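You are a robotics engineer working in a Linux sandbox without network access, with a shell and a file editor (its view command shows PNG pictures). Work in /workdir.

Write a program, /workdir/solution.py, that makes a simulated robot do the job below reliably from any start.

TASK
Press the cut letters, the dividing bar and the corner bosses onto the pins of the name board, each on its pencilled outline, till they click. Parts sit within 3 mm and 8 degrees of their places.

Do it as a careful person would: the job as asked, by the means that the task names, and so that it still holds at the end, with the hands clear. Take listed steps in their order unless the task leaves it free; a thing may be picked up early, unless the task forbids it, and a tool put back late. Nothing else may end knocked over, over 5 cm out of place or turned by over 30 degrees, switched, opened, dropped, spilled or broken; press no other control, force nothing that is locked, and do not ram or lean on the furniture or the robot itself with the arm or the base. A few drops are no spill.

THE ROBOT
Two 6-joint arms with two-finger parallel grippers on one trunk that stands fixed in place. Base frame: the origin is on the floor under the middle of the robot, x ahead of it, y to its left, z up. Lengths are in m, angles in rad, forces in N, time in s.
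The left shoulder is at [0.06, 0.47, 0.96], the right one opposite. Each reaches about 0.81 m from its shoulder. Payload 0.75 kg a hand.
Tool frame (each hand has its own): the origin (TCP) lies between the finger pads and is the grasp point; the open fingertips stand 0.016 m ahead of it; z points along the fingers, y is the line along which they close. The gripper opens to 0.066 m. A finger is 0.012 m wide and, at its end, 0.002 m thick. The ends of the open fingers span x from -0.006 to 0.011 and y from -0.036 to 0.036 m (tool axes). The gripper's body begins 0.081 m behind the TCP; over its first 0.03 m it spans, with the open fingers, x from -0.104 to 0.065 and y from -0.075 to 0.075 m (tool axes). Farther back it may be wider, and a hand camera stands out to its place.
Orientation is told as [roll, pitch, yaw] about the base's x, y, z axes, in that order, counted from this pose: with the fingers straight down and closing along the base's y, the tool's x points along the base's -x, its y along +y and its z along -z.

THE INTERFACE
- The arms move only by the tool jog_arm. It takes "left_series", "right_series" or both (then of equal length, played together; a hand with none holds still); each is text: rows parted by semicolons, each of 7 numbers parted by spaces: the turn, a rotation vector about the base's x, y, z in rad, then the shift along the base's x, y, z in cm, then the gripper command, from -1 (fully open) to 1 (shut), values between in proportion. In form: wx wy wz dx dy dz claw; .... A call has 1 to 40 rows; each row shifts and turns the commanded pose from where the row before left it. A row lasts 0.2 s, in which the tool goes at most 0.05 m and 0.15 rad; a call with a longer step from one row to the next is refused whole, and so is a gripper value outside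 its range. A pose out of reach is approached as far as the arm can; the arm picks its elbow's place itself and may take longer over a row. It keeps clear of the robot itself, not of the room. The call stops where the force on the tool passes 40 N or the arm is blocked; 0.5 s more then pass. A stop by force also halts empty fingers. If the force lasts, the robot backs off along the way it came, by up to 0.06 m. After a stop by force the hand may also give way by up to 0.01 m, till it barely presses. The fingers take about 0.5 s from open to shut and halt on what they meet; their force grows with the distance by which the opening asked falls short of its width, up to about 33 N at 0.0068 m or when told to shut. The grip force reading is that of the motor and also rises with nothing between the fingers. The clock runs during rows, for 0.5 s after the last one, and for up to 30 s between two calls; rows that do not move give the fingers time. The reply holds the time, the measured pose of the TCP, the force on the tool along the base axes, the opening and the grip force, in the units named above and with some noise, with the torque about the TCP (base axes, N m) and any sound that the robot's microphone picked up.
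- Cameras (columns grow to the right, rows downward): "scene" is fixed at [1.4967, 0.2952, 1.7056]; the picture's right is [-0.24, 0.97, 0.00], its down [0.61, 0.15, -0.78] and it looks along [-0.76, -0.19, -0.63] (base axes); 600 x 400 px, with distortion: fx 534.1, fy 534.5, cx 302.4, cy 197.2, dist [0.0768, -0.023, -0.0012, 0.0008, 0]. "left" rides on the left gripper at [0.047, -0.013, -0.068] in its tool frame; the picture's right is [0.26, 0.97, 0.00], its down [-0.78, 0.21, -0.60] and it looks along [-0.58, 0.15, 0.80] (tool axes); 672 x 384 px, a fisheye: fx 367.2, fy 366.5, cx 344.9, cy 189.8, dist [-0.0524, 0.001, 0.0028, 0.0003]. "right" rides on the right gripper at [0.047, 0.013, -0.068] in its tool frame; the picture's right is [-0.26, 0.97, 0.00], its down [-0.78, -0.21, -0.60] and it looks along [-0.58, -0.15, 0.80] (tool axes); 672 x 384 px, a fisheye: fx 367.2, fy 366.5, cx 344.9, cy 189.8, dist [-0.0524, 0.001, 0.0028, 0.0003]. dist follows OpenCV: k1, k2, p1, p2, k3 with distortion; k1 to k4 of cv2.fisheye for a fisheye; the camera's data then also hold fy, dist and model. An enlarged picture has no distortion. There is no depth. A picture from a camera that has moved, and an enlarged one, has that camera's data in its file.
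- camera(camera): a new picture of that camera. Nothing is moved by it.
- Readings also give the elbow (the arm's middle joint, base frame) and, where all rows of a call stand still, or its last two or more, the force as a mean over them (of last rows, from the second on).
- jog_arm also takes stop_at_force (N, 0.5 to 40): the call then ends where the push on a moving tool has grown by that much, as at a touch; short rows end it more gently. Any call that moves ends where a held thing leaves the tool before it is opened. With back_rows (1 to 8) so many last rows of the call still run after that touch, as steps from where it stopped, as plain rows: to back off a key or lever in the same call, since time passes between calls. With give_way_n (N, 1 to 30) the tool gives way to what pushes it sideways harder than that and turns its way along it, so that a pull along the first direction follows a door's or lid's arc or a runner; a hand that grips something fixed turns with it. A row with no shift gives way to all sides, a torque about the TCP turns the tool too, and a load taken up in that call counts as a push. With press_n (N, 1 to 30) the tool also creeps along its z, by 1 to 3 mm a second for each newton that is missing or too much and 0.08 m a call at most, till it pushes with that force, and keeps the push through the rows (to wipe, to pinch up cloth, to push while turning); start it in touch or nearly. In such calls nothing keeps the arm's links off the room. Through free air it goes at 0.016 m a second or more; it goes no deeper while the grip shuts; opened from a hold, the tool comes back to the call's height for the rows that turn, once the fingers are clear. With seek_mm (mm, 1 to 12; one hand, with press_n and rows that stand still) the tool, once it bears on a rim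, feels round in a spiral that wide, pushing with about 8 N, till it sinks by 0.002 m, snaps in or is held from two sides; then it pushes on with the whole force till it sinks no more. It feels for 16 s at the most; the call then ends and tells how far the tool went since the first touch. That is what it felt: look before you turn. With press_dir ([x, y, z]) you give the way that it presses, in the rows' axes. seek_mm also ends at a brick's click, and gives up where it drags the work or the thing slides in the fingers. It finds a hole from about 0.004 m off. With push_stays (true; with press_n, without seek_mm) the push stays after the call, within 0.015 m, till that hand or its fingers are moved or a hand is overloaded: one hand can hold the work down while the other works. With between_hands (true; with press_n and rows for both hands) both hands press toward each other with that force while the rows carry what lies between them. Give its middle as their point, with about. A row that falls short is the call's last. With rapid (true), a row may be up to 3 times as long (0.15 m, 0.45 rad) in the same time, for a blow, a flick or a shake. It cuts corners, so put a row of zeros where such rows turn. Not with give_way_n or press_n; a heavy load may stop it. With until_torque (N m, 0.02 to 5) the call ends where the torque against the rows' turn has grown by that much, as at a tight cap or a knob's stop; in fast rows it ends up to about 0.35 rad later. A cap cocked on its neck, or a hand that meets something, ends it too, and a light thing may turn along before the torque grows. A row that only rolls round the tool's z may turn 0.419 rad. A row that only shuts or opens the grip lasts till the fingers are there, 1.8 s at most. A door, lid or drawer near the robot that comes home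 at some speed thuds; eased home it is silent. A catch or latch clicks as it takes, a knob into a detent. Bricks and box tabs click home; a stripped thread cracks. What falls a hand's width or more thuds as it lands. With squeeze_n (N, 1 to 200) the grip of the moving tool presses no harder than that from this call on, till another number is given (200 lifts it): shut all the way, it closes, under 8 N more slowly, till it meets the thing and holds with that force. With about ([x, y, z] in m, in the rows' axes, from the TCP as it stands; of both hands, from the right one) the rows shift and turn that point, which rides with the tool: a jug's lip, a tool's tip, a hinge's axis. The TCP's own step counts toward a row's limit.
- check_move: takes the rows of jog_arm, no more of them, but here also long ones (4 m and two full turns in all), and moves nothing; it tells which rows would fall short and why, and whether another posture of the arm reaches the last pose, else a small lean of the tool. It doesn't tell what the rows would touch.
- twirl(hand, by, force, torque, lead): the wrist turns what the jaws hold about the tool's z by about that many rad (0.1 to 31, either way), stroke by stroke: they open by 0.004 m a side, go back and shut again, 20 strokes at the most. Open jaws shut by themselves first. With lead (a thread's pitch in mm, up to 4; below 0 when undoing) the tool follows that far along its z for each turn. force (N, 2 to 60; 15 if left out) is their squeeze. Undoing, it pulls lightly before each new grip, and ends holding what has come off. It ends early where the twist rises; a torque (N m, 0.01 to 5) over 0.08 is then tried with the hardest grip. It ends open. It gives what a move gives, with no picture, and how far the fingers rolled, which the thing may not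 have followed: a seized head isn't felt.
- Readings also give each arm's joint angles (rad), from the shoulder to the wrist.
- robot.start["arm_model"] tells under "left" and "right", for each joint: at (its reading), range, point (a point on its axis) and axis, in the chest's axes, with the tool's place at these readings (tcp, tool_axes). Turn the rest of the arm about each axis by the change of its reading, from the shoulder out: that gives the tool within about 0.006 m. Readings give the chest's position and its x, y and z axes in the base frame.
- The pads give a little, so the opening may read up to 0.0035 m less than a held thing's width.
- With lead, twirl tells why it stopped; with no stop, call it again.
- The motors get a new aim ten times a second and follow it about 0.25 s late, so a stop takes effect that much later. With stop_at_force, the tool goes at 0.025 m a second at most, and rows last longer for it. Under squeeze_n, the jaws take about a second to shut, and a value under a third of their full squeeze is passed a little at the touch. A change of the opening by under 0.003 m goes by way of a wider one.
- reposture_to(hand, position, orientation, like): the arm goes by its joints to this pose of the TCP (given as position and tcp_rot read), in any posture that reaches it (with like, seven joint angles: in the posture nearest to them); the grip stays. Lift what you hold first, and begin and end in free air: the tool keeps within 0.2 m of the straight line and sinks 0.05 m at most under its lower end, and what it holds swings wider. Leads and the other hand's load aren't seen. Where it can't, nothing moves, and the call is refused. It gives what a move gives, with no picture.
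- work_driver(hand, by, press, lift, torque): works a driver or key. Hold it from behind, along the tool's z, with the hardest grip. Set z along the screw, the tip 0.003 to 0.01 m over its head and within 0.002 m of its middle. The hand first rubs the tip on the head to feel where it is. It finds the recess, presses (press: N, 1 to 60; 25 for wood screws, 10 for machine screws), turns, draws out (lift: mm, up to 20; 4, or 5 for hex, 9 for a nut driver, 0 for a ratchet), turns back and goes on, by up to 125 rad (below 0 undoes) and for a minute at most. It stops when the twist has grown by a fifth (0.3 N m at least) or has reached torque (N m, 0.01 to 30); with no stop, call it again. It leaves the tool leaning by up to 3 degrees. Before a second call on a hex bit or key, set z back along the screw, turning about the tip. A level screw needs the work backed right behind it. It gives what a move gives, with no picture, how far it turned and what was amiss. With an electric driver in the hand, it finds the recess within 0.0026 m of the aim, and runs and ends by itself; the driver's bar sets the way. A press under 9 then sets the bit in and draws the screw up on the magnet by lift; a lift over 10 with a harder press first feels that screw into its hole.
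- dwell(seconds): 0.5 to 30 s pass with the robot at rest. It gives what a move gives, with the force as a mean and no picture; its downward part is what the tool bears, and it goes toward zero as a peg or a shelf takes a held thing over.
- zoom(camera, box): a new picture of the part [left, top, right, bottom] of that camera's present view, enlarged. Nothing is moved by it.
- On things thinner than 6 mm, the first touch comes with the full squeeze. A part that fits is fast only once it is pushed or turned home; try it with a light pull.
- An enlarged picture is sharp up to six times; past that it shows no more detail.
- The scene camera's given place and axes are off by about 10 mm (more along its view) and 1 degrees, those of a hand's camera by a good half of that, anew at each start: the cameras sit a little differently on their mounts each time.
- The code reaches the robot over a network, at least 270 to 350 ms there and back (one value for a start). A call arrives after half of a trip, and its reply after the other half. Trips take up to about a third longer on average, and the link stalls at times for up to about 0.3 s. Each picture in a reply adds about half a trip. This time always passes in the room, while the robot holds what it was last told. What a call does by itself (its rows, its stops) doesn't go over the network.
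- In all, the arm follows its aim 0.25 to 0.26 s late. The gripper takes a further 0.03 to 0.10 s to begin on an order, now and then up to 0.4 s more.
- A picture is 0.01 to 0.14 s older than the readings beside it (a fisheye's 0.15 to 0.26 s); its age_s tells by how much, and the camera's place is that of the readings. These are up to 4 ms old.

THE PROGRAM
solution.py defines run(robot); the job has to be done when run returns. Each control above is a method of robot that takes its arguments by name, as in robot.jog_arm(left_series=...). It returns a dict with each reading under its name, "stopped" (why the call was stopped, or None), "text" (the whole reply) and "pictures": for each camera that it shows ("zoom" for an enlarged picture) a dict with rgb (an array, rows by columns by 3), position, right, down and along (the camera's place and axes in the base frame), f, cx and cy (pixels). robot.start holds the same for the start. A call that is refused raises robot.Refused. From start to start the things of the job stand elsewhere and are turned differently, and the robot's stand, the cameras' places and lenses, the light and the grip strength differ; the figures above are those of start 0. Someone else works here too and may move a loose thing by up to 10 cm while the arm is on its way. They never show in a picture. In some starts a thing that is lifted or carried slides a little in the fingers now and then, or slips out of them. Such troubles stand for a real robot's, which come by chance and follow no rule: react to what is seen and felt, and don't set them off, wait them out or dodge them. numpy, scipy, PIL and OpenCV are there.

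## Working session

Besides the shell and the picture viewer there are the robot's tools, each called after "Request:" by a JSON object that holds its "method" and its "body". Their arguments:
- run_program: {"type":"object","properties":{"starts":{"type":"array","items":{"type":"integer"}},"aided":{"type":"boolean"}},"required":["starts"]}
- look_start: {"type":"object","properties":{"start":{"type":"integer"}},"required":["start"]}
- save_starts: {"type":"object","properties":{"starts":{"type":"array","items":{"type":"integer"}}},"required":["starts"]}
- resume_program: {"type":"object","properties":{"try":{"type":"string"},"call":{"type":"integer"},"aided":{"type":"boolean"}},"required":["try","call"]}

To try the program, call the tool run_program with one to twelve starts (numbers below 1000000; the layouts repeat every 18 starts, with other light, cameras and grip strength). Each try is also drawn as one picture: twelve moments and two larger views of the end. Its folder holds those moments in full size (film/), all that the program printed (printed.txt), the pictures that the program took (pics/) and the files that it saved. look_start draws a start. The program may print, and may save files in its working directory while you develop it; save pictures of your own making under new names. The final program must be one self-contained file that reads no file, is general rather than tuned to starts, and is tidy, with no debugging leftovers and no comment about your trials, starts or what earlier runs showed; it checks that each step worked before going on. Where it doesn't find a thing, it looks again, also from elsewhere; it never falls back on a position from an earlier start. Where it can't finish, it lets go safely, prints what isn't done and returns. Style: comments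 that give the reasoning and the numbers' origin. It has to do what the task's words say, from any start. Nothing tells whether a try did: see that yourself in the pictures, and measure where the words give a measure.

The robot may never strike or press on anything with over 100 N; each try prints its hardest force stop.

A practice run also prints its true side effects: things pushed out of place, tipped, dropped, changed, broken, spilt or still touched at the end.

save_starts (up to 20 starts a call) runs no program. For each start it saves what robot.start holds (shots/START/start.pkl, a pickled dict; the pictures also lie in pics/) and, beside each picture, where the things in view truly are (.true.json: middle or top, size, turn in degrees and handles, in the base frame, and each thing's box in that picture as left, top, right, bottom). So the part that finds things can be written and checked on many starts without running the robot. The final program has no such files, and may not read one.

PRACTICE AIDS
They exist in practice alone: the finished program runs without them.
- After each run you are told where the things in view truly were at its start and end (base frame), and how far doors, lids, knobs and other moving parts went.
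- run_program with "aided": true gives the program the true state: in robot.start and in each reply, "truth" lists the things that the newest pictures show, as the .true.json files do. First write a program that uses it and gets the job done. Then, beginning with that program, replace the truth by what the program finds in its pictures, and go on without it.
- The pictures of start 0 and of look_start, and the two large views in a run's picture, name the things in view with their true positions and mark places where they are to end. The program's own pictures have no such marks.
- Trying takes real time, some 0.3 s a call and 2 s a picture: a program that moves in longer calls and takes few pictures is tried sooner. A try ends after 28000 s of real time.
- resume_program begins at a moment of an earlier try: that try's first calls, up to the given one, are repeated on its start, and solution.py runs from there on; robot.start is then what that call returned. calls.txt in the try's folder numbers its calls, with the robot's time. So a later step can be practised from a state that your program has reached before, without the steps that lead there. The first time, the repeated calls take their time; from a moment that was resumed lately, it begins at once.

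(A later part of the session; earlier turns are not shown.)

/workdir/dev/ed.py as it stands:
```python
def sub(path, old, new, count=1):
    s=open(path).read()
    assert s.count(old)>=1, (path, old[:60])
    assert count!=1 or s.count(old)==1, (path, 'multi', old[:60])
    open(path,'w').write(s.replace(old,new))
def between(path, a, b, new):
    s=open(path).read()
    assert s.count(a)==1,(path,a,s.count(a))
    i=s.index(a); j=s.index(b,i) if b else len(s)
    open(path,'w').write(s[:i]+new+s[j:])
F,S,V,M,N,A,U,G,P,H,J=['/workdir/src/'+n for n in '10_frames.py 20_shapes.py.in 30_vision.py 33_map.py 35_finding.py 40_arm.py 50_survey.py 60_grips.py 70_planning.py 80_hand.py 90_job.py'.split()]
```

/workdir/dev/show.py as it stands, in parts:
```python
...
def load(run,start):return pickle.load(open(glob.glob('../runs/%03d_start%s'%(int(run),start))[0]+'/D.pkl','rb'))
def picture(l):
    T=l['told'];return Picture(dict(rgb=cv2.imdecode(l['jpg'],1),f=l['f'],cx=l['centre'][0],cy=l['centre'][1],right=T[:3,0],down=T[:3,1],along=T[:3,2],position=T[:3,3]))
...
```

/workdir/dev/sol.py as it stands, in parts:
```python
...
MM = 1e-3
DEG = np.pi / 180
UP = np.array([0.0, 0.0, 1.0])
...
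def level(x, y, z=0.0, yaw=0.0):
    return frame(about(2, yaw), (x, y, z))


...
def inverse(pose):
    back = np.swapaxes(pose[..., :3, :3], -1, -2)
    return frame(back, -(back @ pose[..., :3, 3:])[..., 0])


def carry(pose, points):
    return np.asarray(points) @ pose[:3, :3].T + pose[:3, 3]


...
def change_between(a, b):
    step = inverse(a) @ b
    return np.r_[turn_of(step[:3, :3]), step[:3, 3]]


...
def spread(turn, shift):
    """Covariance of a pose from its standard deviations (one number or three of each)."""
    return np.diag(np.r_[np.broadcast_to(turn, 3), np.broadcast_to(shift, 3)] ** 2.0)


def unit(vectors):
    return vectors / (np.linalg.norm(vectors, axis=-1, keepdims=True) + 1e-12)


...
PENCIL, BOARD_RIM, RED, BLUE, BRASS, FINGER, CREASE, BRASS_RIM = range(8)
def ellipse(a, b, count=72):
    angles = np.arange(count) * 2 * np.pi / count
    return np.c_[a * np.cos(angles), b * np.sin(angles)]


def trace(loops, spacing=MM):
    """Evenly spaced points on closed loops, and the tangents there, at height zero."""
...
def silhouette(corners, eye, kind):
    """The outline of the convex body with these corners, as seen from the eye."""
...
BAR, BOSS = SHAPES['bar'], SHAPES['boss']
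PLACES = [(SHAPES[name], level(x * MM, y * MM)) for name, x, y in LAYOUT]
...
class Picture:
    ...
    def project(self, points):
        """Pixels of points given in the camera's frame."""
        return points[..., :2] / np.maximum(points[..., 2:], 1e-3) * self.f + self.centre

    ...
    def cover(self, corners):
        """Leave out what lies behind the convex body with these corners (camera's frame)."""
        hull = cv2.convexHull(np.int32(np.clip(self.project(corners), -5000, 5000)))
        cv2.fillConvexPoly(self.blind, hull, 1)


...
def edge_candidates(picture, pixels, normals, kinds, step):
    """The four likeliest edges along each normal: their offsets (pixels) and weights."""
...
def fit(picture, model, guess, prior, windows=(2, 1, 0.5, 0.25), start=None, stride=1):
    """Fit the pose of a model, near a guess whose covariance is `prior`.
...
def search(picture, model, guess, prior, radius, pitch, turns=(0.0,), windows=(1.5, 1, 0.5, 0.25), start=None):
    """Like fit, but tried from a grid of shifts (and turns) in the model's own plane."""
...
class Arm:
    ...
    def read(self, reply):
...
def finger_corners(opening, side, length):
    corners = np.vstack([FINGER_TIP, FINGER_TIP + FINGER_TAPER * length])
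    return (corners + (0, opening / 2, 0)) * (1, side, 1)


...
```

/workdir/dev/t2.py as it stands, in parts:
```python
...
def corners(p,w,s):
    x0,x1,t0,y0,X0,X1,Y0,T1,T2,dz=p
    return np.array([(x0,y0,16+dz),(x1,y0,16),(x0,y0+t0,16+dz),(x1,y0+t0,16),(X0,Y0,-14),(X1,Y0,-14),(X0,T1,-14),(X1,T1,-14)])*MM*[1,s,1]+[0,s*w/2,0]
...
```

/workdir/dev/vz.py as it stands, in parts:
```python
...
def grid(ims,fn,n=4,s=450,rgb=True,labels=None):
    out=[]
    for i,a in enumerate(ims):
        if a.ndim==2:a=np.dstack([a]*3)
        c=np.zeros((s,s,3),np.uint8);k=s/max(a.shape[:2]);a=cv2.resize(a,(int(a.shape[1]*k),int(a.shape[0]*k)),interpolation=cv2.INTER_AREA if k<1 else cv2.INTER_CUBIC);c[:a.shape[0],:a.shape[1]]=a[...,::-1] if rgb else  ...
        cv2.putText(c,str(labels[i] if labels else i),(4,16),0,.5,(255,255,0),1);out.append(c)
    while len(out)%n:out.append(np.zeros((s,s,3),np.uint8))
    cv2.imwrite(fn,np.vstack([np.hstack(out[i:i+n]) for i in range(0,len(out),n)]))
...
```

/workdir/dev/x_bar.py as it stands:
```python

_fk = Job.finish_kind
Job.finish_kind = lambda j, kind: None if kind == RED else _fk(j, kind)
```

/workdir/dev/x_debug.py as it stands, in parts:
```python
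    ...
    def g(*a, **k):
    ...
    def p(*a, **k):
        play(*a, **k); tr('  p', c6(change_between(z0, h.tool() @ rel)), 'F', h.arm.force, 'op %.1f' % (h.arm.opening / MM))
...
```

```bash
cd /workdir && for s in 21 22 24 25 28 31; do echo "--- $s"; grep -E "=====|!!|HEARD|FINAL|threaded|slid|push_on" runs/018_start$s/trace.txt | cut -c1-150 | head -60; done | head -150
```

```text
--- 21
  109  carry_out ===== right bar cost 5.3 place None from [ 398.12 -187.2   742.33] to [257.98 -44.75 -12.  ] lean 30 real 148
  170  carry_out ===== left bar cost 0.2 place 8 from [361.1  -75.02 742.68] to [0. 0. 0.] lean 30 real 183
  251     threaded True
  254     HEARD snap STOP None
  257     slid [0. 0. 0.]
  262     FINAL beside 0.47 [ 0.02 -0.27]
  262  carry_out ===== left boss cost 0.1 place 11 from [489.52 378.9  742.28] to [-146.  -80.    0.] lean 30 real 276
  321     threaded True
  326     HEARD snap STOP None
  333     FINAL beside 0.40 [-1.23]
  333  carry_out ===== left boss cost 0.1 place 9 from [393.56 413.95 742.28] to [-146.   80.    0.] lean 30 real 350
  398     threaded True
  399     HEARD snap STOP None
  407     FINAL beside 0.13 [0.04]
  407  carry_out ===== left boss cost 0.2 place 12 from [313.55 -23.88 742.26] to [146. -80.   0.] lean 30 real 426
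  462     threaded True
  464     HEARD snap STOP None
  471     FINAL beside 0.03 [1.07]
  471  carry_out ===== right boss cost 1.3 place 10 from [ 528.3  -265.82  742.33] to [146.  80.   0.] lean 39 real 490
  562     threaded True
  565     HEARD snap STOP None
  572     FINAL beside 1.00 [-2.74]
--- 22
  112  carry_out ===== right bar cost 10.2 place None from [ 478.72 -349.87  741.83] to [ 56.8  -82.53   0.  ] lean 35 real 127
  184  carry_out ===== left bar cost 3.8 place 8 from [495.84  42.6  755.51] to [0. 0. 0.] lean 39 real 175
  249     threaded True
  252     HEARD snap STOP None
  257     slid [-21.74 -21.58   0.  ]
  264     FINAL beside 0.08 [0.06 0.23]
  264  carry_out ===== left boss cost 0.1 place 11 from [471.32 355.02 743.08] to [-146.  -80.    0.] lean 30 real 256
  325     threaded True
  326     HEARD snap STOP None
  333     FINAL beside 0.22 [-1.58]
  333  carry_out ===== right boss cost 0.2 place 12 from [ 551.23 -178.    743.01] to [146. -80.   0.] lean 30 real 327
  400     threaded True
  403     HEARD snap STOP None
  409     FINAL beside 0.06 [0.36]
  409  carry_out ===== left boss cost 0.2 place 9 from [489.48 392.78 743.  ] to [-146.   80.    0.] lean 30 real 401
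  467     threaded True
  470     HEARD snap STOP None
  478     FINAL beside 0.32 [-1.61]
  478  carry_out ===== right boss cost 3.2 place 10 from [ 620.23 -316.29  743.16] to [146.  80.   0.] lean 39 real 461
  504    !! take the fingers did not get down beside the boss
  504   !! carry_out the fingers did not get down beside the boss
  514  carry_out ===== right boss cost 3.2 place 10 from [ 620.69 -316.03  743.57] to [146.  80.   0.] lean 39 real 519
  622     threaded True
  625     HEARD snap STOP None
  632     FINAL beside 1.09 [-3.19]
--- 24
  112  carry_out ===== right bar cost 5.7 place None from [ 509.26 -284.34  742.8 ] to [ 223.78 -118.49  -12.  ] lean 24 real 148
  180  carry_out ===== left bar cost 0.6 place 8 from [ 404.11 -135.41  743.21] to [0. 0. 0.] lean 35 real 188
  246     threaded True
  249     HEARD snap STOP None
  254     slid [-20.45   1.5    0.  ]
  258     FINAL beside 0.14 [ 0.16 -0.16]
  258  carry_out ===== left boss cost 0.1 place 11 from [604.11 369.42 742.86] to [-146.  -80.    0.] lean 30 real 269
  321     threaded True
  325     HEARD snap STOP None
  331     FINAL beside 1.26 [-3.61]
  331  carry_out ===== right boss cost 0.2 place 12 from [ 530.74 -114.05  742.89] to [146. -80.   0.] lean 30 real 343
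  399     threaded True
  401     HEARD snap STOP None
  408     FINAL beside 0.14 [-0.34]
  408  carry_out ===== left boss cost 0.2 place 9 from [687.28 374.48 742.89] to [-146.   80.    0.] lean 30 real 423
  487     threaded True
  489     HEARD snap STOP None
  496     FINAL beside 0.72 [-2.13]
  496  carry_out ===== right boss cost 1.6 place 10 from [ 646.23 -186.75  742.8 ] to [146.  80.   0.] lean 39 real 503
  586     threaded True
  588     HEARD snap STOP None
  596     FINAL beside 0.10 [-0.21]
--- 25
  116  carry_out ===== right bar cost 6.1 place None from [ 481.32 -334.13  742.05] to [-221.03  108.24  -12.  ] lean 30 real 149
  181  carry_out ===== left bar cost 1.0 place 8 from [ 402.86 -150.96  742.44] to [0. 0. 0.] lean 35 real 186
  253     threaded True
  257     HEARD snap STOP None
  263     slid [-18.81 -11.24   0.  ]
  268     FINAL beside 0.26 [ 0.09 -0.22]
  268  carry_out ===== left boss cost 0.1 place 10 from [550.57 458.1  742.26] to [146.  80.   0.] lean 30 real 271
  350     threaded True
  352     HEARD snap STOP None
  359     FINAL beside 0.27 [-0.58]
  359  carry_out ===== right boss cost 0.2 place 9 from [ 446.3  -130.54  742.31] to [-146.   80.    0.] lean 30 real 367
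  450     threaded True
  451     HEARD snap STOP None
  459     FINAL beside 0.14 [-0.32]
  459  carry_out ===== left boss cost 0.2 place 12 from [520.31 288.15 742.24] to [146. -80.   0.] lean 30 real 465
  530     threaded True
  532     HEARD snap STOP None
  540     FINAL beside 0.11 [0.02]
  540  carry_out ===== right boss cost 0.7 place 11 from [ 621.22 -274.03  742.24] to [-146.  -80.    0.] lean 35 real 541
  624     threaded True
  626     HEARD snap STOP None
  632     FINAL beside 0.18 [0.12]
--- 28
  110  carry_out ===== right bar cost 5.4 place None from [ 462.81 -235.95  743.19] to [267.6  -68.31 -12.  ] lean 30 real 146
  178  carry_out ===== left bar cost 0.3 place 8 from [358.34 -90.85 744.06] to [0. 0. 0.] lean 24 real 186
  245     threaded True
  249     HEARD snap STOP None
  251     slid [0. 0. 0.]
  255     FINAL beside 0.45 [ 0.02 -0.24]
  255  carry_out ===== left boss cost 0.1 place 11 from [376.59 515.35 743.6 ] to [-146.  -80.    0.] lean 30 real 263
  317     threaded True
  320     HEARD snap STOP None
  327     FINAL beside 0.52 [-0.7]
  327  carry_out ===== left boss cost 0.1 place 9 from [450.17 470.49 743.66] to [-146.   80.    0.] lean 30 real 335
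  391     threaded True
  394     HEARD snap STOP None
  401     FINAL beside 0.49 [-0.71]
  401  carry_out ===== left boss cost 0.2 place 12 from [386.99 -38.77 743.62] to [146. -80.   0.] lean 30 real 412
  459     threaded True
  460     HEARD snap STOP None
  468     FINAL beside 0.17 [0.59]
  468  carry_out ===== right boss cost 1.8 place 10 from [561.87 -97.5  743.69] to [146.  80.   0.] lean 39 real 480
  602     threaded False
  668     threaded True
  686     FINAL beside 12.72 [2.67]
  686   !! carry_out the boss is not on its pins
  701  carry_out ===== left boss cost 0.5 place 10 from [503.87  15.52 754.84] to [146.  80.   0.] lean 30 real 762
  760     !! line_up the left camera shows no boss in the fingers
  760    !! thread_on the left camera shows no boss in the fingers
  760   !! carry_out the left camera shows no boss in the fingers
  794  carry_out ===== left boss cost 0.5 place 10 from [503.07  13.16 754.94] to [146.  80.   0.] lean 30 real 858
  851     !! line_up the left camera shows no boss in the fingers
  851    !! thread_on the left camera shows no boss in the fingers
  851   !! carry_out the left camera shows no boss in the fingers
  886  carry_out ===== left boss cost 0.5 place 10 from [501.97  11.32 755.  ] to [146.  80.   0.] lean 30 real 951
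 1030     threaded False
 1144     threaded False
 1146   !! carry_out the boss did not go onto its pins
 1174  carry_out ===== left boss cost 0.4 place 10 from [504.02  -6.84 743.06] to [146.  80.   0.] lean 30 real 1239
 1204    !! approach the left camera shows no boss where it was
 1204   !! carry_out the left camera shows no boss where it was
 1215  carry_out ===== left boss cost 1.4 place 10 from [548.68 -57.6  743.1 ] to [146.  80.   0.] lean 39 real 1286
 1256    !! take the fingers did not get down beside the boss
 1256   !! carry_out the fingers did not get down beside the boss
--- 31
  110  carry_out ===== right bar cost 6.7 place None from [ 555.71 -297.27  743.35] to [124.33 -49.44   0.  ] lean 17 real 131
  180    !! lay_down the bar met something above its spot
  180   !! carry_out the bar met something above its spot
  210  carry_out ===== right bar cost 6.7 place None from [ 556.49 -296.48  743.24] to [124.33 -49.62   0.  ] lean 17 real 239
  279    !! lay_down the bar met something above its spot
  279   !! carry_out the bar met something above its spot
  308  carry_out ===== right bar cost 6.7 place None from [ 558.26 -294.17  743.48] to [124.26 -49.75   0.  ] lean 17 real 354
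  379    !! lay_down the bar met something above its spot
  379   !! carry_out the bar met something above its spot
  407  carry_out ===== right bar cost 6.7 place None from [ 559.95 -293.01  743.41] to [124.23 -49.86   0.  ] lean 17 real 464
  480    !! lay_down the bar met something above its spot
  480   !! carry_out the bar met something above its spot
```

```bash
cd /workdir && awk '$1>=110 && $1<=200' runs/018_start31/trace.txt | cut -c1-220 | head -50; cat dev/show.py
```

```text
  110  take_stock 
  110    stock [('boss', 486, 421, 742, 0), ('bar', 556, -297, 743, 176), ('o', 612, -206, 741, 15), ('o', 433, 352, 741, 143), ('boss', 564, 322, 742, 0), ('ni', 541, -164, 741, -110), ('da', 454, -134, 741, -5), ('boss
  110    pic 6
  110  carry_out ===== right bar cost 6.7 place None from [ 555.71 -297.27  743.35] to [124.33 -49.44   0.  ] lean 17 real 131
  110   approach 
  154      pic 7
  154       search [3, 6] 0.96 330 [ 0.02  0.32 -0.16 -1.19  0.65  0.37]
  154   take 
  158      settled 3 [-0.64 -0.62  0.47] sag [-0. 23.  8. -4. -0.  6.] F [ 0.9  0.2 -3.8]
  164      settled 4 [1.14 1.63 2.21] sag [ 0. 23.  4. -4. -4.  9.] F [-1.4 -1.   2.3]
  165     opening 10.9 of 12.0 held-grip [ 0.   -0.66  0.    2.78  0.    2.7 ]
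  165   carry_to 
  173      settled 1 [-0.28 -0.92 -0.98] sag [-0. 24. 13.  6. -5. -1.] F [-6.5 -8.7  1.1]
  173     pic 8
  173      fit [3, 6] 0.94 201 [-0.    0.58  0.35 -1.67 -0.07 -1.84]
  173      fit [0, 1] 0.94 215 [ 0.04  0.13 -0.09 -0.81  0.05  0.66]
  173     pic 9 shares 0.95 [222, 221, 221, 207, 221] 0.52
  173     bar [ -0.19   0.56  80.34 122.31 -50.61  22.74] -> [  0.63  -0.53  80.25 122.4  -50.1   23.35] 
  173     REL [ 0.13 -0.74  0.43 -0.99  1.78 23.35] q [ 0.94  0.98  0.89 -0.29  1.13 -1.93]
  173   lay_down 
  177      settled 3 [-0.54 -0.85 -0.91] sag [ 2. 22.  6. -3. -7. -1.] F [-1.4 -0.7  6.3]
  180      settled 2 [-1.87 -2.07 -9.48] sag [ 2. -2.  2. -3.  1.  2.] F [-3.5 -3.7 16.3]
  180    !! lay_down the bar met something above its spot
  180   !! carry_out the bar met something above its spot
  180  put_back 
  180   carry_to 
  188      settled 1 [-0.2   0.68 -2.11] sag [ 0. 24.  2. -3.  3.  4.] F [2.2 0.3 2.8]
  188   lay_down 
  192      settled 3 [0.82 0.28 1.43] sag [-0. 24.  2. -3.  4.  2.] F [-2.8 -0.9  1.4]
  195      settled 2 [-0.28  0.65 -0.89] sag [-2. 21.  4. -2.  0. -0.] F [-7.8 -4.   4.3]
  195    release 
  199  scene 
import sys,pickle,glob
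from sol import *;from vz import *
def load(run,start):return pickle.load(open(glob.glob('../runs/%03d_start%s'%(int(run),start))[0]+'/D.pkl','rb'))
def picture(l):
    T=l['told'];return Picture(dict(rgb=cv2.imdecode(l['jpg'],1),f=l['f'],cx=l['centre'][0],cy=l['centre'][1],right=T[:3,0],down=T[:3,1],along=T[:3,2],position=T[:3,3]))
if __name__=='__main__':
    ims=[];lab=[];n=int(sys.argv[2])
    for spec in sys.argv[3:]:
        st,sel=spec.split(':');L=load(sys.argv[1],st)
        for i in eval('np.r_[%s]'%sel.replace('-',':')):
            if i>=len(L):break
            l=L[i];E=[moved(e,T) for e,T in l['fits']]
            ims.append(overlay(picture(l),np.vstack(E) if E else np.zeros((0,7)),np.eye(4)));lab.append('%s:%d t%s'%(st,i,l['tag']))
    grid(ims,'../v/a.png',n,1900//n if n>2 else 900*(3-n),labels=lab)
```

```bash
cd /workdir && awk '$1>=468 && $1<=700' runs/018_start28/trace.txt | cut -c1-170 | grep -vE "^ *[0-9]+ +c " | head -70
```

```text
  468      pic 34
  468       fit [4] 0.82 71 [-0.07  0.03 -0.   -0.42 -0.75  0.97]
  468       fit [0, 1, 3, 4, 6] 0.93 444 [ 0.16 -0.03 -0.15 -0.54  0.37  0.54]
  468     FINAL beside 0.17 [0.59]
  468  carry_out ===== right boss cost 1.8 place 10 from [561.87 -97.5  743.69] to [146.  80.   0.] lean 39 real 480
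  475   approach 
  482      pic 35
  482       search [4] 0.73 66 [-0.04  0.07  0.07 -1.1   1.67 -1.86]
  482   take 
  488      settled 3 [-1.23 -0.92 -1.72] sag [ 1. 34. -7.  2.  9. -1.] F [10.8 12.7 -5.4]
  494      settled 4 [-0.41 -2.22  0.93] sag [ 1. 31.  8.  1. 12.  1.] F [11.7 12.3 -5. ]
  495     opening 17.6 of 19.0 held-grip [-0.    0.09 -0.   -0.01  0.    0.23]
  495   carry_to 
  502      settled 1 [-0.13 -1.98 -0.87] sag [ 1. 33.  3. -5.  1.  9.] F [-0.9  0.   2.1]
  502   thread_on 
  502    line_up 
  502       pic 36
  502        fit [4] 0.48 31 [ 0.05 -0.03  0.    2.14  1.59 -6.29]
  502        search [4] 0.49 32 [ 0.05 -0.01  0.    2.25  1.62 -6.69]
  502        fit [0, 1, 3, 4, 6] 0.90 136 [-0.08 -0.09 -0.    1.5  -0.53 -0.49]
  502       REL [ 0.21 -0.59  0.21  4.85  3.69 18.48] q [ 0.92  0.99  1.02 -0.62  0.61 -2.2 ]
  507       settled 3 [-0.97  2.57  0.68] sag [ 1. 34.  4. -5.  1.  9.] F [ 7.8  9.8 -4.5]
  508       settled 1 [ 0.19  0.79 -1.47] sag [ 1. 30.  5. -5.  3.  9.] F [-5.8 -6.8  3.4]
  518       pic 37
  518        fit [4] 0.57 36 [ 0.06 -0.01  0.   -0.05  1.43  0.36]
  518        fit [0, 1, 3, 4, 6] 0.83 157 [-0.07  0.02  0.02  0.49 -0.14  0.02]
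  518       REL [-0.27  0.54  0.05 -0.59 -1.62 11.15] q [ 0.92  0.99  1.05 -0.62  0.61 -2.2 ]
  533       pic 38
  533        fit [4] 0.58 36 [ 0.06 -0.01 -0.    0.01  1.46 -0.07]
  533        fit [0, 1, 3, 4, 6] 0.80 149 [-0.03 -0.01 -0.04  0.35  0.19 -0.24]
  533       REL [-0.45  0.6  -0.26  0.24 -0.86 10.69] q [ 0.92  0.99  1.03 -0.62  0.62 -2.19]
  537       pic 39
  537        fit [4] 0.58 37 [ 0.06 -0.01 -0.    0.05  1.4  -0.03]
  537        fit [0, 1, 3, 4, 6] 0.83 147 [-0.02  0.01 -0.03  0.05  0.07 -0.07]
  537       REL [-0.32  0.61 -0.83  0.34 -1.96 10.13] q [ 0.92  1.    1.03 -0.62  0.63 -2.18]
  559      pic 40
  559       fit [4] 0.61 38 [ 0.07 -0.01 -0.   -0.01  1.42 -0.  ]
  559       fit [0, 1, 3, 4, 6] 0.92 159 [-0.04  0.05 -0.02  0.08  0.07 -0.09]
  559      REL [-0.58  0.74 -0.95 -0.44 -1.54  2.8 ] q [ 0.92  1.01  1.02 -0.63  0.63 -2.17]
  568      pic 41
  568       fit [4] 0.60 38 [ 0.07 -0.01 -0.   -0.01  1.42  0.05]
  568       fit [0, 1, 3, 4, 6] 0.92 153 [-0.04  0.06  0.01  0.17 -0.08  0.05]
  568      REL [-0.92  0.78 -1.24 -0.71 -1.74  2.8 ] q [ 0.92  1.01  1.02 -0.64  0.63 -2.16]
  577      pic 42
  577       fit [4] 0.61 39 [ 0.06 -0.01 -0.   -0.    1.49 -0.07]
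  577       fit [0, 1, 3, 4, 6] 0.79 142 [-0.04  0.08  0.05 -0.2   0.2   0.21]
  577      REL [-0.29  0.6  -1.48  1.33 -1.51  2.68] q [ 0.92  1.02  1.01 -0.63  0.63 -2.16]
  587      pic 43
  587       fit [4] 0.57 37 [ 0.07 -0.01 -0.    0.09  1.48 -0.13]
  587       fit [0, 1, 3, 4, 6] 0.78 138 [-0.01  0.02 -0.11 -0.15  0.05  0.04]
  587      REL [-0.34  0.28 -1.52  1.65  0.22  2.41] q [ 0.92  1.02  1.01 -0.64  0.63 -2.15]
  587      pic 44
  587       fit [4] 0.58 38 [ 0.07 -0.01 -0.   -0.02  1.49  0.04]
  587       fit [0, 1, 3, 4, 6] 0.78 137 [-0.01  0.01 -0.   -0.03 -0.05  0.  ]
  587      REL [-0.39  0.26 -1.49  1.58  0.24  2.48] q [ 0.92  1.02  1.01 -0.64  0.63 -2.15]
  587      pic 45
  587       fit [4] 0.58 38 [ 0.07 -0.01 -0.   -0.01  1.48  0.05]
  587       fit [0, 1, 3, 4, 6] 0.77 137 [-0.01  0.01 -0.01  0.02  0.05  0.03]
  587      REL [-0.42  0.23 -1.46  1.53  0.24  2.53] q [ 0.92  1.02  1.01 -0.64  0.63 -2.15]
  597      pic 46
  597       fit [4] 0.62 38 [ 0.05 -0.   -0.   -0.04  1.4   0.18]
  597       fit [0, 1, 3, 4, 6] 0.92 161 [-0.04  0.08  0.06 -0.13 -0.16  0.32]
  597      REL [-1.11  1.18 -2.33 -1.82 -1.35  2.79] q [ 0.93  1.02  1.   -0.63  0.66 -2.16]
  602      pic 47
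  602       fit [4] 0.62 39 [ 0.06 -0.   -0.   -0.07  1.4   0.21]
  602       fit [0, 1, 3, 4, 6] 0.83 136 [-0.02  0.05 -0.01 -0.14 -0.09  0.18]
  602      REL [-0.67  0.88 -2.66  0.21 -2.52  2.82] q [ 0.92  1.02  1.   -0.64  0.65 -2.14]
  602     threaded False
  604   thread_on 
  604    line_up 
```

```bash
cd /workdir/dev && python3 show.py 18 3 28:35,36,38,41 31:8,9
```

```text
(no output)
```

View /workdir/v/a.png

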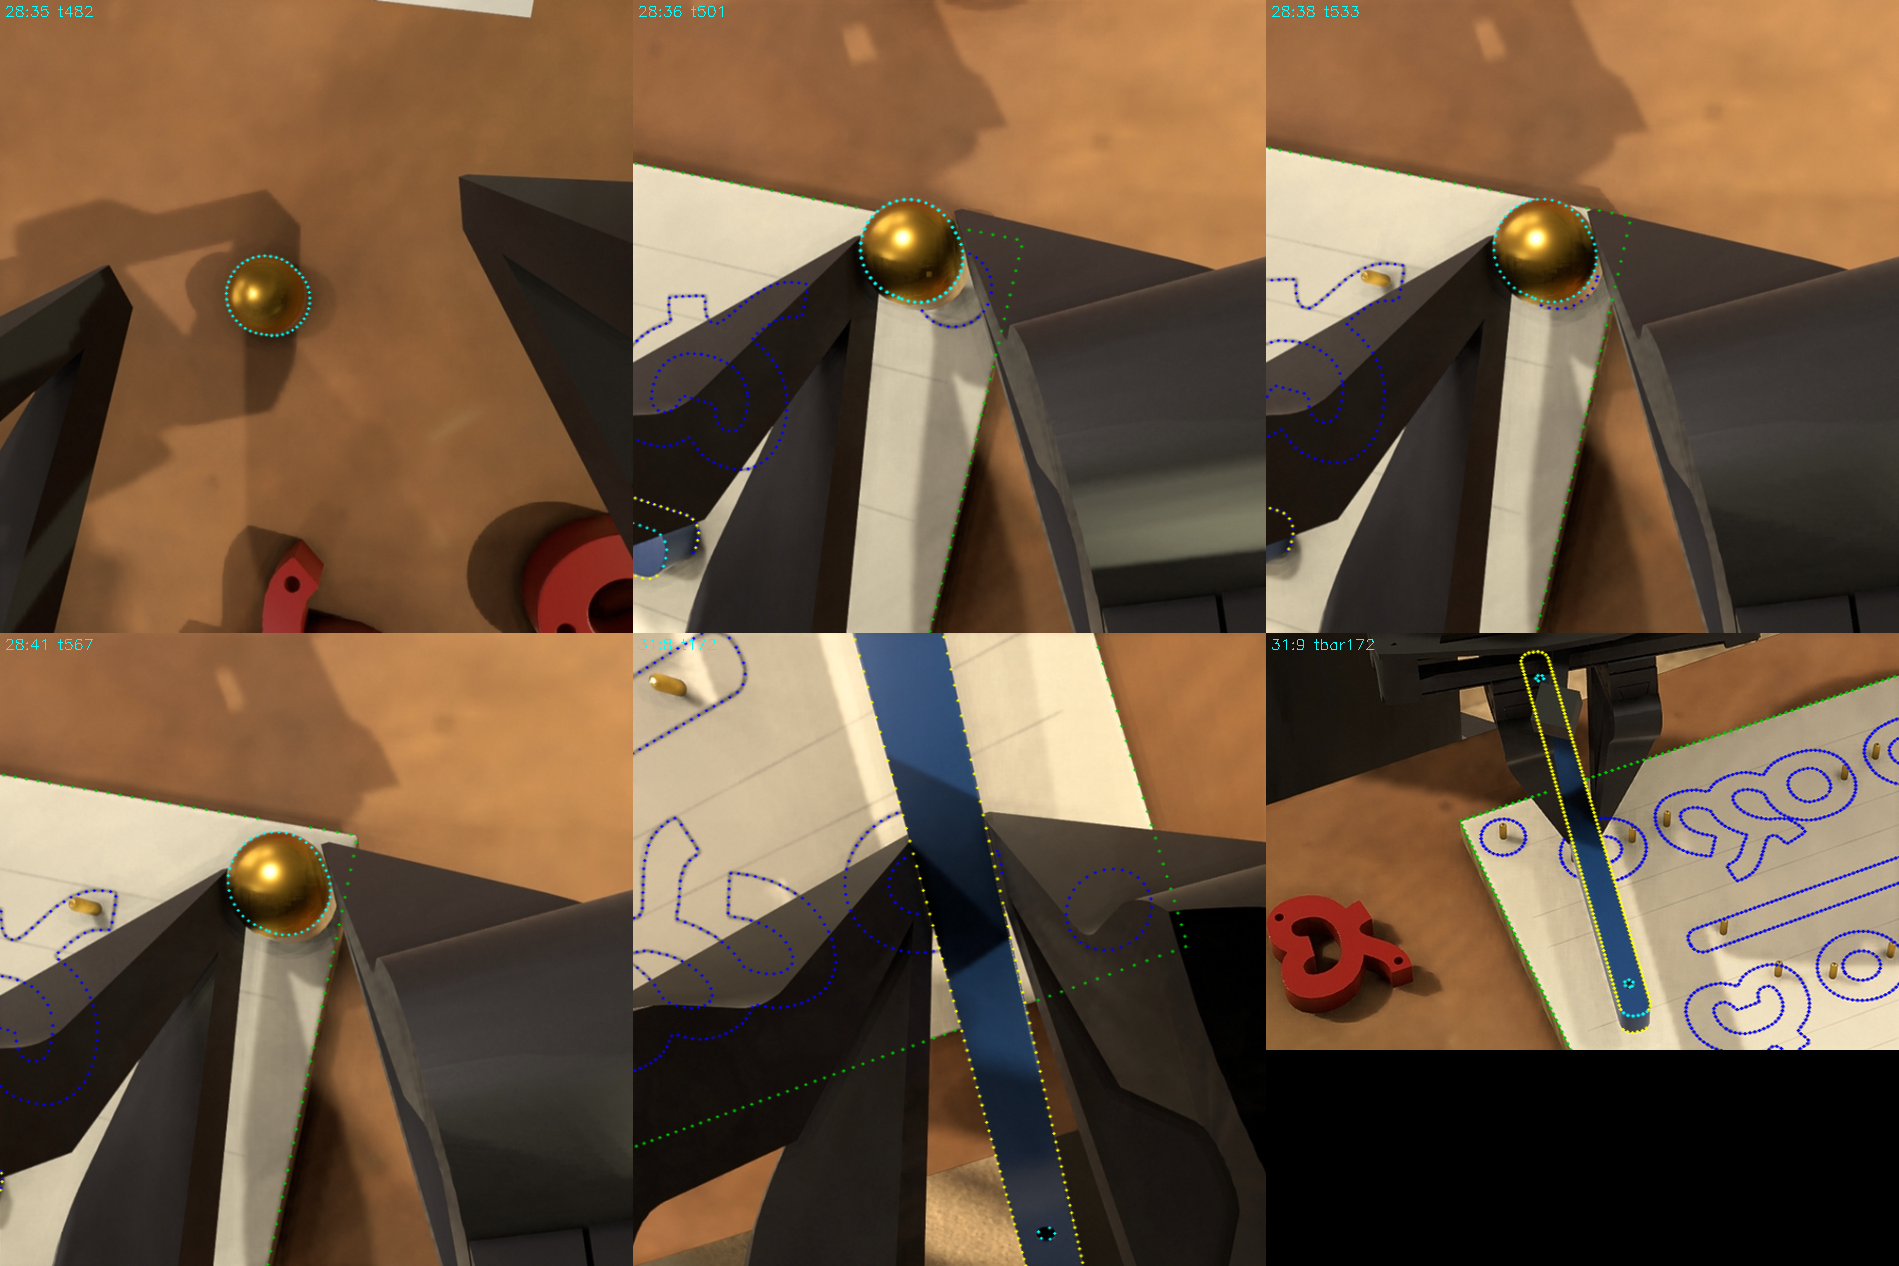

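```bash
cd /workdir/dev
cat > bo1.py <<'EOF'
# crops of bosses with the truth (board fit + home) for the engaged and the seated pictures
import re
from show import *
def cases(run,st):
    T=open(glob.glob('../runs/%03d_start%d'%(run,st))[0]+'/trace.txt').read().split('=====')
    for seg in T[1:]:
        if ' boss cost' in seg[:30] and 'snap' in seg:
            place=int(re.search(r'place (\d+)',seg).group(1))
            a,b=seg.split('snap')[:2]
            pics=[int(x) for x in re.findall(r' pic (\d+)',a)];fin=int(re.findall(r' pic (\d+)',b)[0])
            zs=re.findall(r' p \[[^\]]*?(\S+) *\]',a)
            yield place,pics,fin,(float(zs[-1]) if zs else 0)
if __name__=='__main__':
  ims=[];lab=[]
  for st in (21,22,24,25,28,31):
    L=load(18,st)
    for place,pics,fin,z in list(cases(18,st))[-2:]:
        for i,h in ((pics[-1],-z*MM),(fin,0)):
            l=L[i];p=picture(l);B=l['fits'][-1][1];T=B@PLACES[place][1]@level(0,0,h)
            c=p.project(carry(T,8*MM*UP));r=p.f/T[2,3]*16*MM;k=150/r
            M=np.array([[k,0,150-k*c[0]],[0,k,150-k*c[1]]]);im=cv2.warpAffine(np.uint8(p.rgb),M,(300,300),flags=cv2.INTER_CUBIC)
            for rr,zz,col in ((9.35,0,(0,255,0)),(9.35,10,(0,255,255))):
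                for q in p.project(carry(T,np.c_[ellipse(rr*MM,rr*MM,24),np.full(24,zz*MM)])): cv2.circle(im,tuple(np.int32((M@np.r_[q,1])*8)),6,col,-1,cv2.LINE_AA,3)
            ims.append(im);e=inverse(T)[:3,3];lab.append('%d:%d %.0fdeg h%.1f'%(st,i,np.arctan2(np.hypot(*e[:2]),e[2])/DEG,h/MM))
  grid(ims,'../v/a.png',6,300,labels=lab)
EOF
python3 bo1.py
```

```text
(no output)
```

View /workdir/v/a.png

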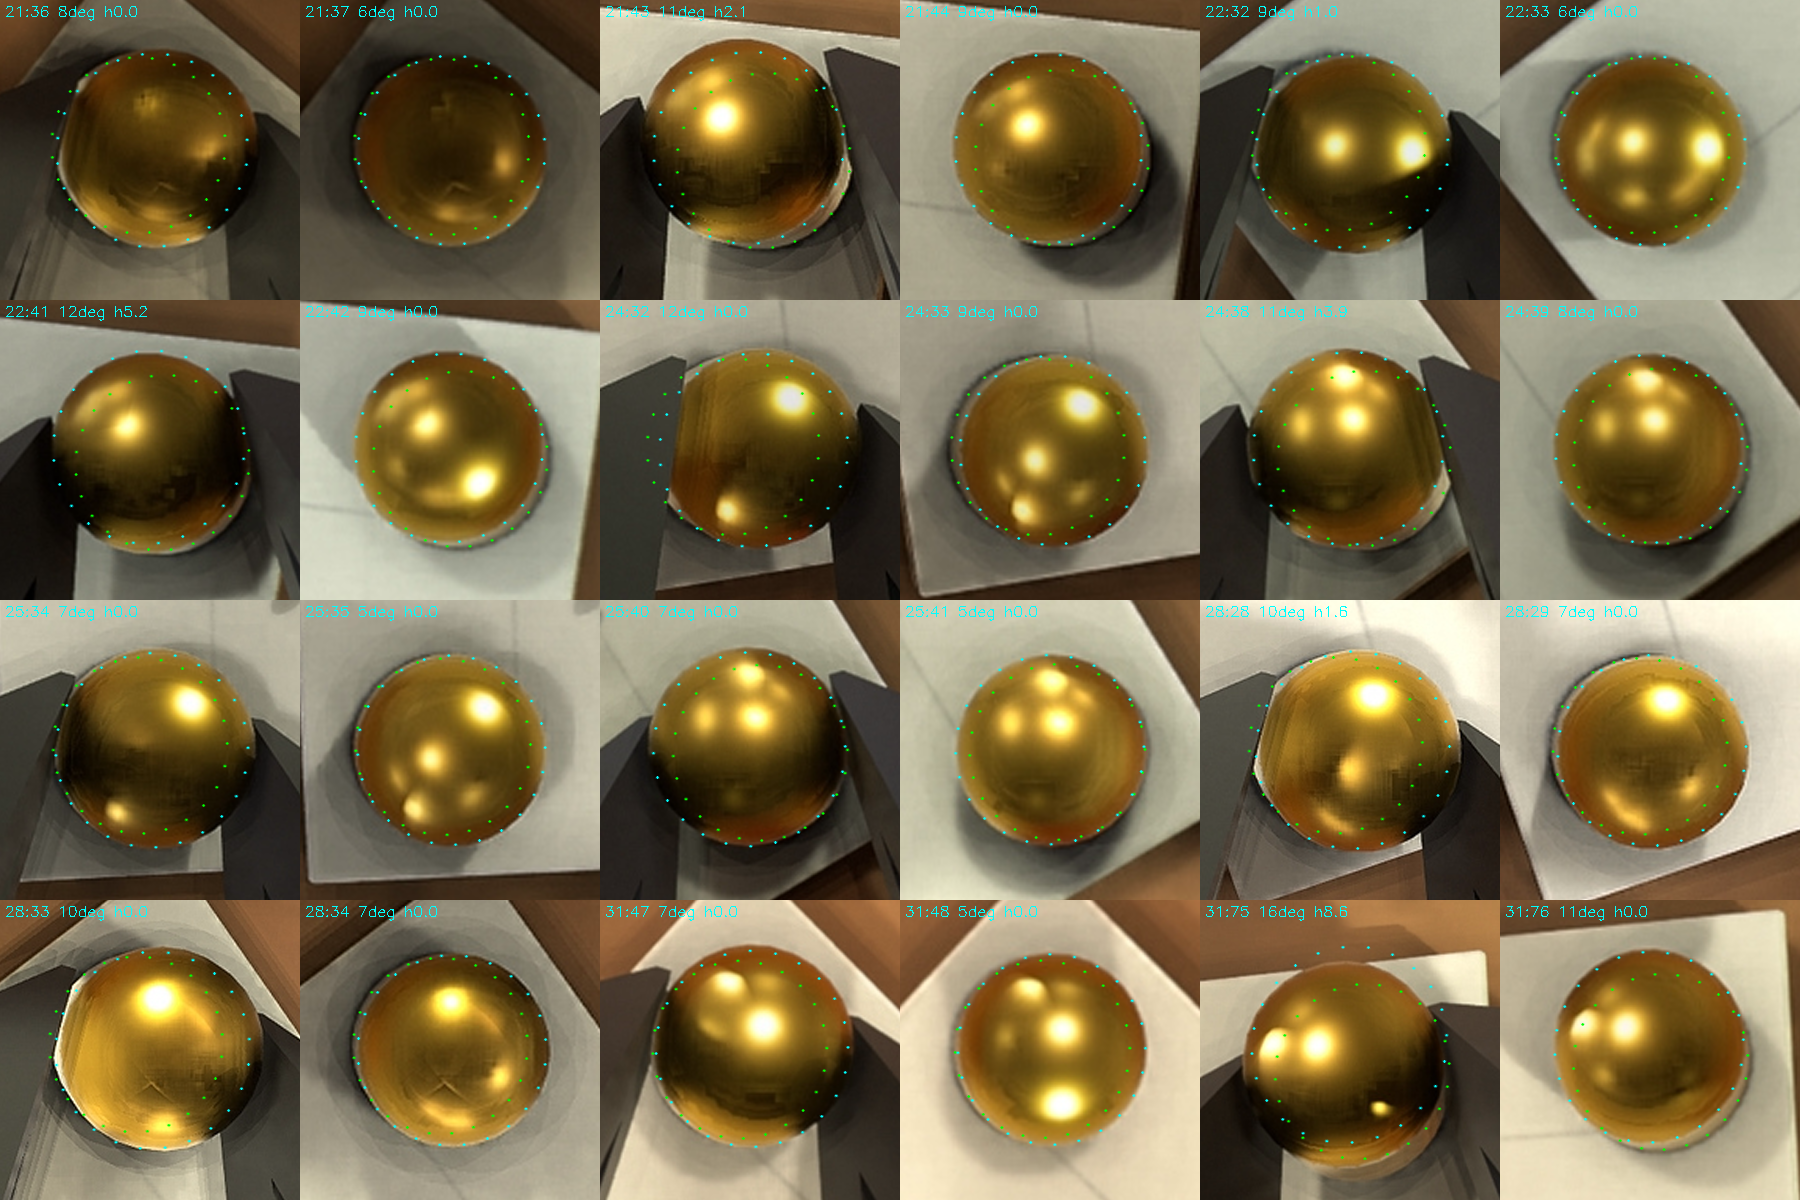

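```bash
cd /workdir/dev && cat > bo2.py <<'EOF'
from bo1 import *
np.set_printoptions(suppress=True,linewidth=200,precision=2)
R={BRASS:[],BRASS_RIM:[]}
top=BOSS.corners[48:]
for run,sts in ((18,(21,22,24,25,28,31)),(16,(21,24,28))):
  for st in sts:
    L=load(run,st)
    for place,pics,fin,z in cases(run,st):
        l=L[fin];p=picture(l);B=l['fits'][-1][1];T=B@PLACES[place][1];eye=inverse(T)[:3,3]
        e=silhouette(top,eye,BRASS);seen=carry(T,e[:,:3]);px=p.project(seen);sc=p.f/seen[:,2]
        al=unit(p.project(carry(T,e[:,:3]+1e-4*e[:,3:6]))-px);nm=np.c_[-al[:,1],al[:,0]]
        out=np.sign(((px-px.mean(0))*nm).sum(1))
        facing=(unit(e[:,:3]*(1,1,0))*unit(eye-e[:,:3])).sum(1)
        for k in R:
            o,w=edge_candidates(p,px,nm,np.full(len(e),k),np.full(len(e),0.5))
            o=o/sc[:,None]/MM*out[:,None];ww=w*np.exp(-.5*(o/.8)**2);b=ww.argmax(1);i=np.arange(len(e))
            R[k].append(np.c_[np.arcsin(facing)/DEG,o[i,b],ww[i,b]])
for k in R:
    r=np.vstack(R[k]);print(k,len(R[k]))
    for a in range(-16,12,3):
        m=(r[:,0]>=a)&(r[:,0]<a+3);g=m&(r[:,2]>.2)
        if m.sum()>10:print(a,m.sum(),'found %.2f'%(g.sum()/m.sum()),np.percentile(r[g,1],[10,25,50,75,90]))
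EOF
python3 bo2.py; cd ..; echo; for s in 21 24 28; do awk '/=====/{f=1;n=$5} f&&/fit \[(2|3), 6\]/{print n,$(NF-2),$(NF-1),$NF; f=0}' runs/016_start$s/trace.txt | tr '\n' ';'; echo; done
```

```text
4 29
-16 53 found 1.00 [-0.18 -0.14 -0.07 -0.01  0.06]
-13 259 found 1.00 [-0.25 -0.19 -0.11 -0.    0.13]
-10 548 found 1.00 [-0.37 -0.29 -0.19 -0.1  -0.01]
-7 365 found 1.00 [-0.41 -0.32 -0.21 -0.1   0.01]
-4 368 found 1.00 [-0.37 -0.27 -0.17 -0.09  0.02]
-1 541 found 1.00 [-0.32 -0.26 -0.18 -0.1  -0.04]
2 237 found 1.00 [-0.31 -0.26 -0.2  -0.13 -0.06]
5 55 found 1.00 [-0.31 -0.28 -0.24 -0.1  -0.04]
7 29
-16 53 found 1.00 [-0.04 -0.    0.09  0.15  0.18]
-13 259 found 1.00 [-0.11 -0.04  0.03  0.16  0.24]
-10 548 found 1.00 [-0.17 -0.08  0.03  0.1   0.18]
-7 365 found 1.00 [-0.17 -0.07  0.03  0.11  0.18]
-4 368 found 1.00 [-0.16 -0.04  0.04  0.12  0.18]
-1 541 found 1.00 [-0.13 -0.06  0.04  0.14  0.22]
2 237 found 0.99 [-0.22 -0.16 -0.09  0.03  0.34]
5 55 found 1.00 [-0.24 -0.21 -0.14 -0.01  0.07]

o 1.45 -0.72 0.13];la 1.95 0.92 0.41];o 0.55 -0.94 -0.23];ya 0.47 1.49 0.32];aa 0.02 3.45 0.23];aa 0.51 -0.83 -0.26];na -0.24 0.45 0.15];da 0.92 0.04 -0.63];ni 0.28 -0.73 0.75];bar -2.25 -0.19 -2.07];bar -2.55 -2.93 -0.72];bar -4.79 -1.32 -2.06];bar -3.08 -1.77 -2.65];bar -2.24 -0.57 -0.17];bar -6.36 0.02 -4.17];bar -1.42 -1.76 -1.57];
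ni 1.55 -1.44 1.62];ni -0.26 0.68 0.06];o -0.12 -0.95 -0.52];o 1.07 0.82 -0.27];o -0.72 0.19 -0.08];la -0.99 0.24 -0.19];aa 0.91 2.15 0.43];na 0.44 0.33 0.52];na -1.08 -1.41 -0.13];da 0.88 -0.22 0.21];da -0.39 -1.61 -0.43];bar -2.01 -0.56 -0.41];bar 1.37 -1.91 -6.73];
aa -0.63 1. ];o 0.07 0.25 0.03];aa 0.51 -1.17 0.12];da -1.19 -0.81 0.53];na 0.68 0.02 0.21];la -0.14 -1.61 1.31];o -1.71 0.19 0.59];o 0.12 -0.77 0.14];ya -0.13 -0.19 0.89];ni -0.13 -1.27 0.54];ni 2.78 1.57 0.22];bar -2.94 2. -3.59];bar -0. -2.83 -5.51];bar -2.86 -1.59 -1.39];bar -2.52 -2.4 ];
```

```bash
cd /workdir/dev && cat > bo3.py <<'EOF'
from bo1 import *
import sol
np.set_printoptions(suppress=True,linewidth=200,precision=2)
top=BOSS.corners[48:]
def run(p,guess,prior,var):
    c=top*((9.17/9.35,9.17/9.35,1) if var else 1)
    sol.BRASS_RIM=BRASS if var else 7
    if var: sol.BRASS_RIM=7
    m=lambda T:silhouette(c,inverse(T)[:3,3],BRASS)
    return fit(p,m,guess,prior,(2,1,.61,.61) if var else (2,1,.5,.5,.25))
O=[]
for rn,sts in ((18,(21,22,24,25,28,31)),(16,(21,24,28))):
  for st in sts:
    L=load(rn,st);T=open(glob.glob('../runs/%03d_start%d'%(rn,st))[0]+'/trace.txt').read().split('=====')
    for seg in T[1:]:
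        if ' boss cost' in seg[:30] and 'line_up' in seg:
            i=int(re.findall(r' pic (\d+)',seg.split('line_up')[1])[0]);l=L[i];p=picture(l)
            for side in(-1,1):p.cover(carry(inverse(l['mount']),finger_corners(l['opening']-MM,side,70*MM)))
            g=inverse(l['mount'])@l['held'];o=[]
            for var in (0,1):
                r=run(p,g,spread(.15*DEG,2*MM),var);o+=[*change_between(g,r.pose)[3:]/MM,r.share]
            r=run(p,g,spread(.15*DEG,[2*MM,2*MM,.01*MM]),1);o+=[*change_between(g,r.pose)[3:]/MM,r.share]
            print(rn,st,i,seg[:6],re.search(r'lean (\d+)',seg).group(1),np.array(o));O.append(o)
O=np.array(O);print(np.median(O,0));print(1.48*np.median(abs(O-np.median(O,0)),0))
EOF
python3 bo3.py
```

```text
18 21 23  left  30 [-1.39  0.1   2.25  0.92 -1.37  0.02  1.65  0.99 -1.38 -0.18  0.    0.95]
18 21 28  left  30 [-0.6   0.1  -0.15  0.86 -0.56  0.06 -0.18  0.97 -0.56  0.08 -0.    0.96]
18 21 34  left  30 [-0.04  0.13  0.6   0.74  0.06  0.11  0.4   0.95  0.06  0.05  0.    0.94]
18 21 39  right 39 [-0.46 -0.05 -1.31  0.72 -0.55 -0.14 -0.82  0.93 -0.71 -0.25 -0.    0.92]
18 22 20  left  30 [-1.29  0.01  0.67  0.89 -1.27 -0.16  0.3   0.9  -1.28 -0.2   0.    0.89]
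18 22 25  right 30 [-0.11 -0.17  0.65  0.74 -0.04 -0.24  0.48  0.89 -0.02 -0.19  0.    0.88]
18 22 30  left  30 [-0.69  0.13  1.34  0.92 -0.69  0.08  1.    0.96 -0.74 -0.04  0.    0.92]
18 22 37  right 39 [-1.19 -0.14 -0.26  0.71 -1.17 -0.17 -0.41  0.9  -1.25 -0.2  -0.    0.9 ]
18 24 19  left  30 [ 0.3   0.1   0.91  0.77  0.31  0.13  0.91  0.94  0.34 -0.02  0.    0.93]
18 24 24  right 30 [ 0.05 -0.32  0.75  0.91  0.05 -0.39  0.87  0.96  0.05 -0.28  0.    0.95]
18 24 30  left  30 [-0.02  0.07  0.99  0.95 -0.06  0.13  1.14  0.99 -0.03 -0.11  0.    0.98]
18 24 35  right 39 [ 1.61 -0.22 -1.79  0.9   1.6  -0.33 -1.61  0.97  1.34 -0.56 -0.    0.95]
18 25 19  left  30 [-0.24  0.1   0.2   0.8  -0.24  0.14  0.12  0.93 -0.25  0.12  0.    0.93]
18 25 25  right 30 [ 1.05 -0.08 -0.03  0.85  1.08 -0.16  0.12  0.91  1.08 -0.15  0.    0.91]
18 25 32  left  30 [-0.21  0.12  1.29  0.89 -0.22  0.07  0.93  0.98 -0.23 -0.03  0.    0.97]
18 25 37  right 35 [ 1.63 -0.19  3.    0.93  1.68 -0.16  2.68  0.95  1.88  0.07  0.    0.85]
18 28 19  left  30 [-1.6   0.22  0.97  0.83 -1.59  0.27  1.2   0.96 -1.59  0.06  0.    0.95]
18 28 25  left  30 [-0.2   0.21  0.34  0.84 -0.21  0.27  0.47  0.95 -0.22  0.19  0.    0.95]
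18 28 31  left  30 [-0.88  0.3   0.87  0.89 -0.83  0.4   1.2   0.97 -0.85  0.22  0.    0.95]
18 28 36  right 39 [-0.35 -0.04  0.23  0.74 -0.35 -0.05  0.37  0.93 -0.26 -0.    0.    0.93]
18 28 57  left  30 [2.65 0.98 2.63 0.26 2.64 1.18 3.53 0.55 2.78 0.01 0.   0.51]
18 28 60  left  30 [-0.46  1.05  2.24  0.32 -0.43  1.86  3.96  0.66 -0.55  0.5   0.    0.54]
18 28 63  left  30 [0.81 0.69 1.94 0.35 1.17 1.33 4.06 0.61 1.26 1.5  0.   0.5 ]
18 31 32  left  30 [-1.14  0.02  0.64  0.84 -1.11  0.01  0.71  0.98 -1.08 -0.06  0.    0.96]
18 31 39  right 30 [ 0.32 -0.13  1.86  0.88  0.33 -0.18  1.67  0.93  0.54 -0.06  0.    0.86]
18 31 44  left  30 [-0.45  0.05 -0.42  0.75 -0.42  0.03 -0.14  0.97 -0.43  0.05 -0.    0.97]
18 31 50  right 39 [ 1.01 -0.13  0.84  0.67  0.89 -0.16  1.23  0.85  1.26 -0.04  0.    0.83]
18 31 69  right 39 [ 1.11 -0.25  1.34  0.62  1.11 -0.16  1.4   0.78  1.57 -0.01  0.    0.74]
16 21 150  left  30 [-0.46 -3.34  1.18  0.77 -0.39 -3.39  1.05  0.95 -0.4  -3.53  0.    0.94]
16 21 157  left  30 [-0.52 -0.94 -0.3   0.91 -0.51 -0.92 -0.17  0.95 -0.5  -0.89 -0.    0.94]
16 21 166  right 30 [-0.58  0.9   1.39  0.86 -0.6   0.93  1.05  0.94 -0.56  1.05  0.    0.92]
16 21 169  right 30 [-0.58  0.21  1.66  0.9  -0.6   0.22  1.24  0.95 -0.56  0.37  0.    0.93]
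16 21 172  right 30 [-0.18 -0.34  1.45  0.89 -0.2  -0.31  1.18  0.97 -0.17 -0.18  0.    0.94]
16 21 175  right 30 [-0.13 -1.92  1.51  0.9  -0.14 -1.9   1.15  0.96 -0.1  -1.78  0.    0.92]
16 21 178  right 30 [-0.2  -1.29  1.19  0.9  -0.23 -1.27  1.09  0.97 -0.19 -1.16  0.    0.95]
16 28 118  left  30 [ 0.17 -1.65  0.6   0.75  0.23 -1.51  0.93  0.96  0.21 -1.66  0.    0.96]
16 28 124  left  30 [-0.2  -0.14  0.76  0.89 -0.13 -0.12  0.91  1.   -0.16 -0.25  0.    0.99]
16 28 129  right 30 [-0.16 -1.09  0.88  0.8  -0.15 -1.16  0.87  0.9  -0.06 -1.03  0.    0.88]
16 28 136  left  30 [-0.44  2.73  1.07  0.88 -0.39  2.73  1.12  1.   -0.41  2.55  0.    0.98]
[-0.2   0.01  0.88  0.85 -0.22 -0.05  0.93  0.95 -0.22 -0.04  0.    0.93]
[0.56 0.28 0.75 0.09 0.51 0.28 0.67 0.03 0.51 0.23 0.   0.04]
```

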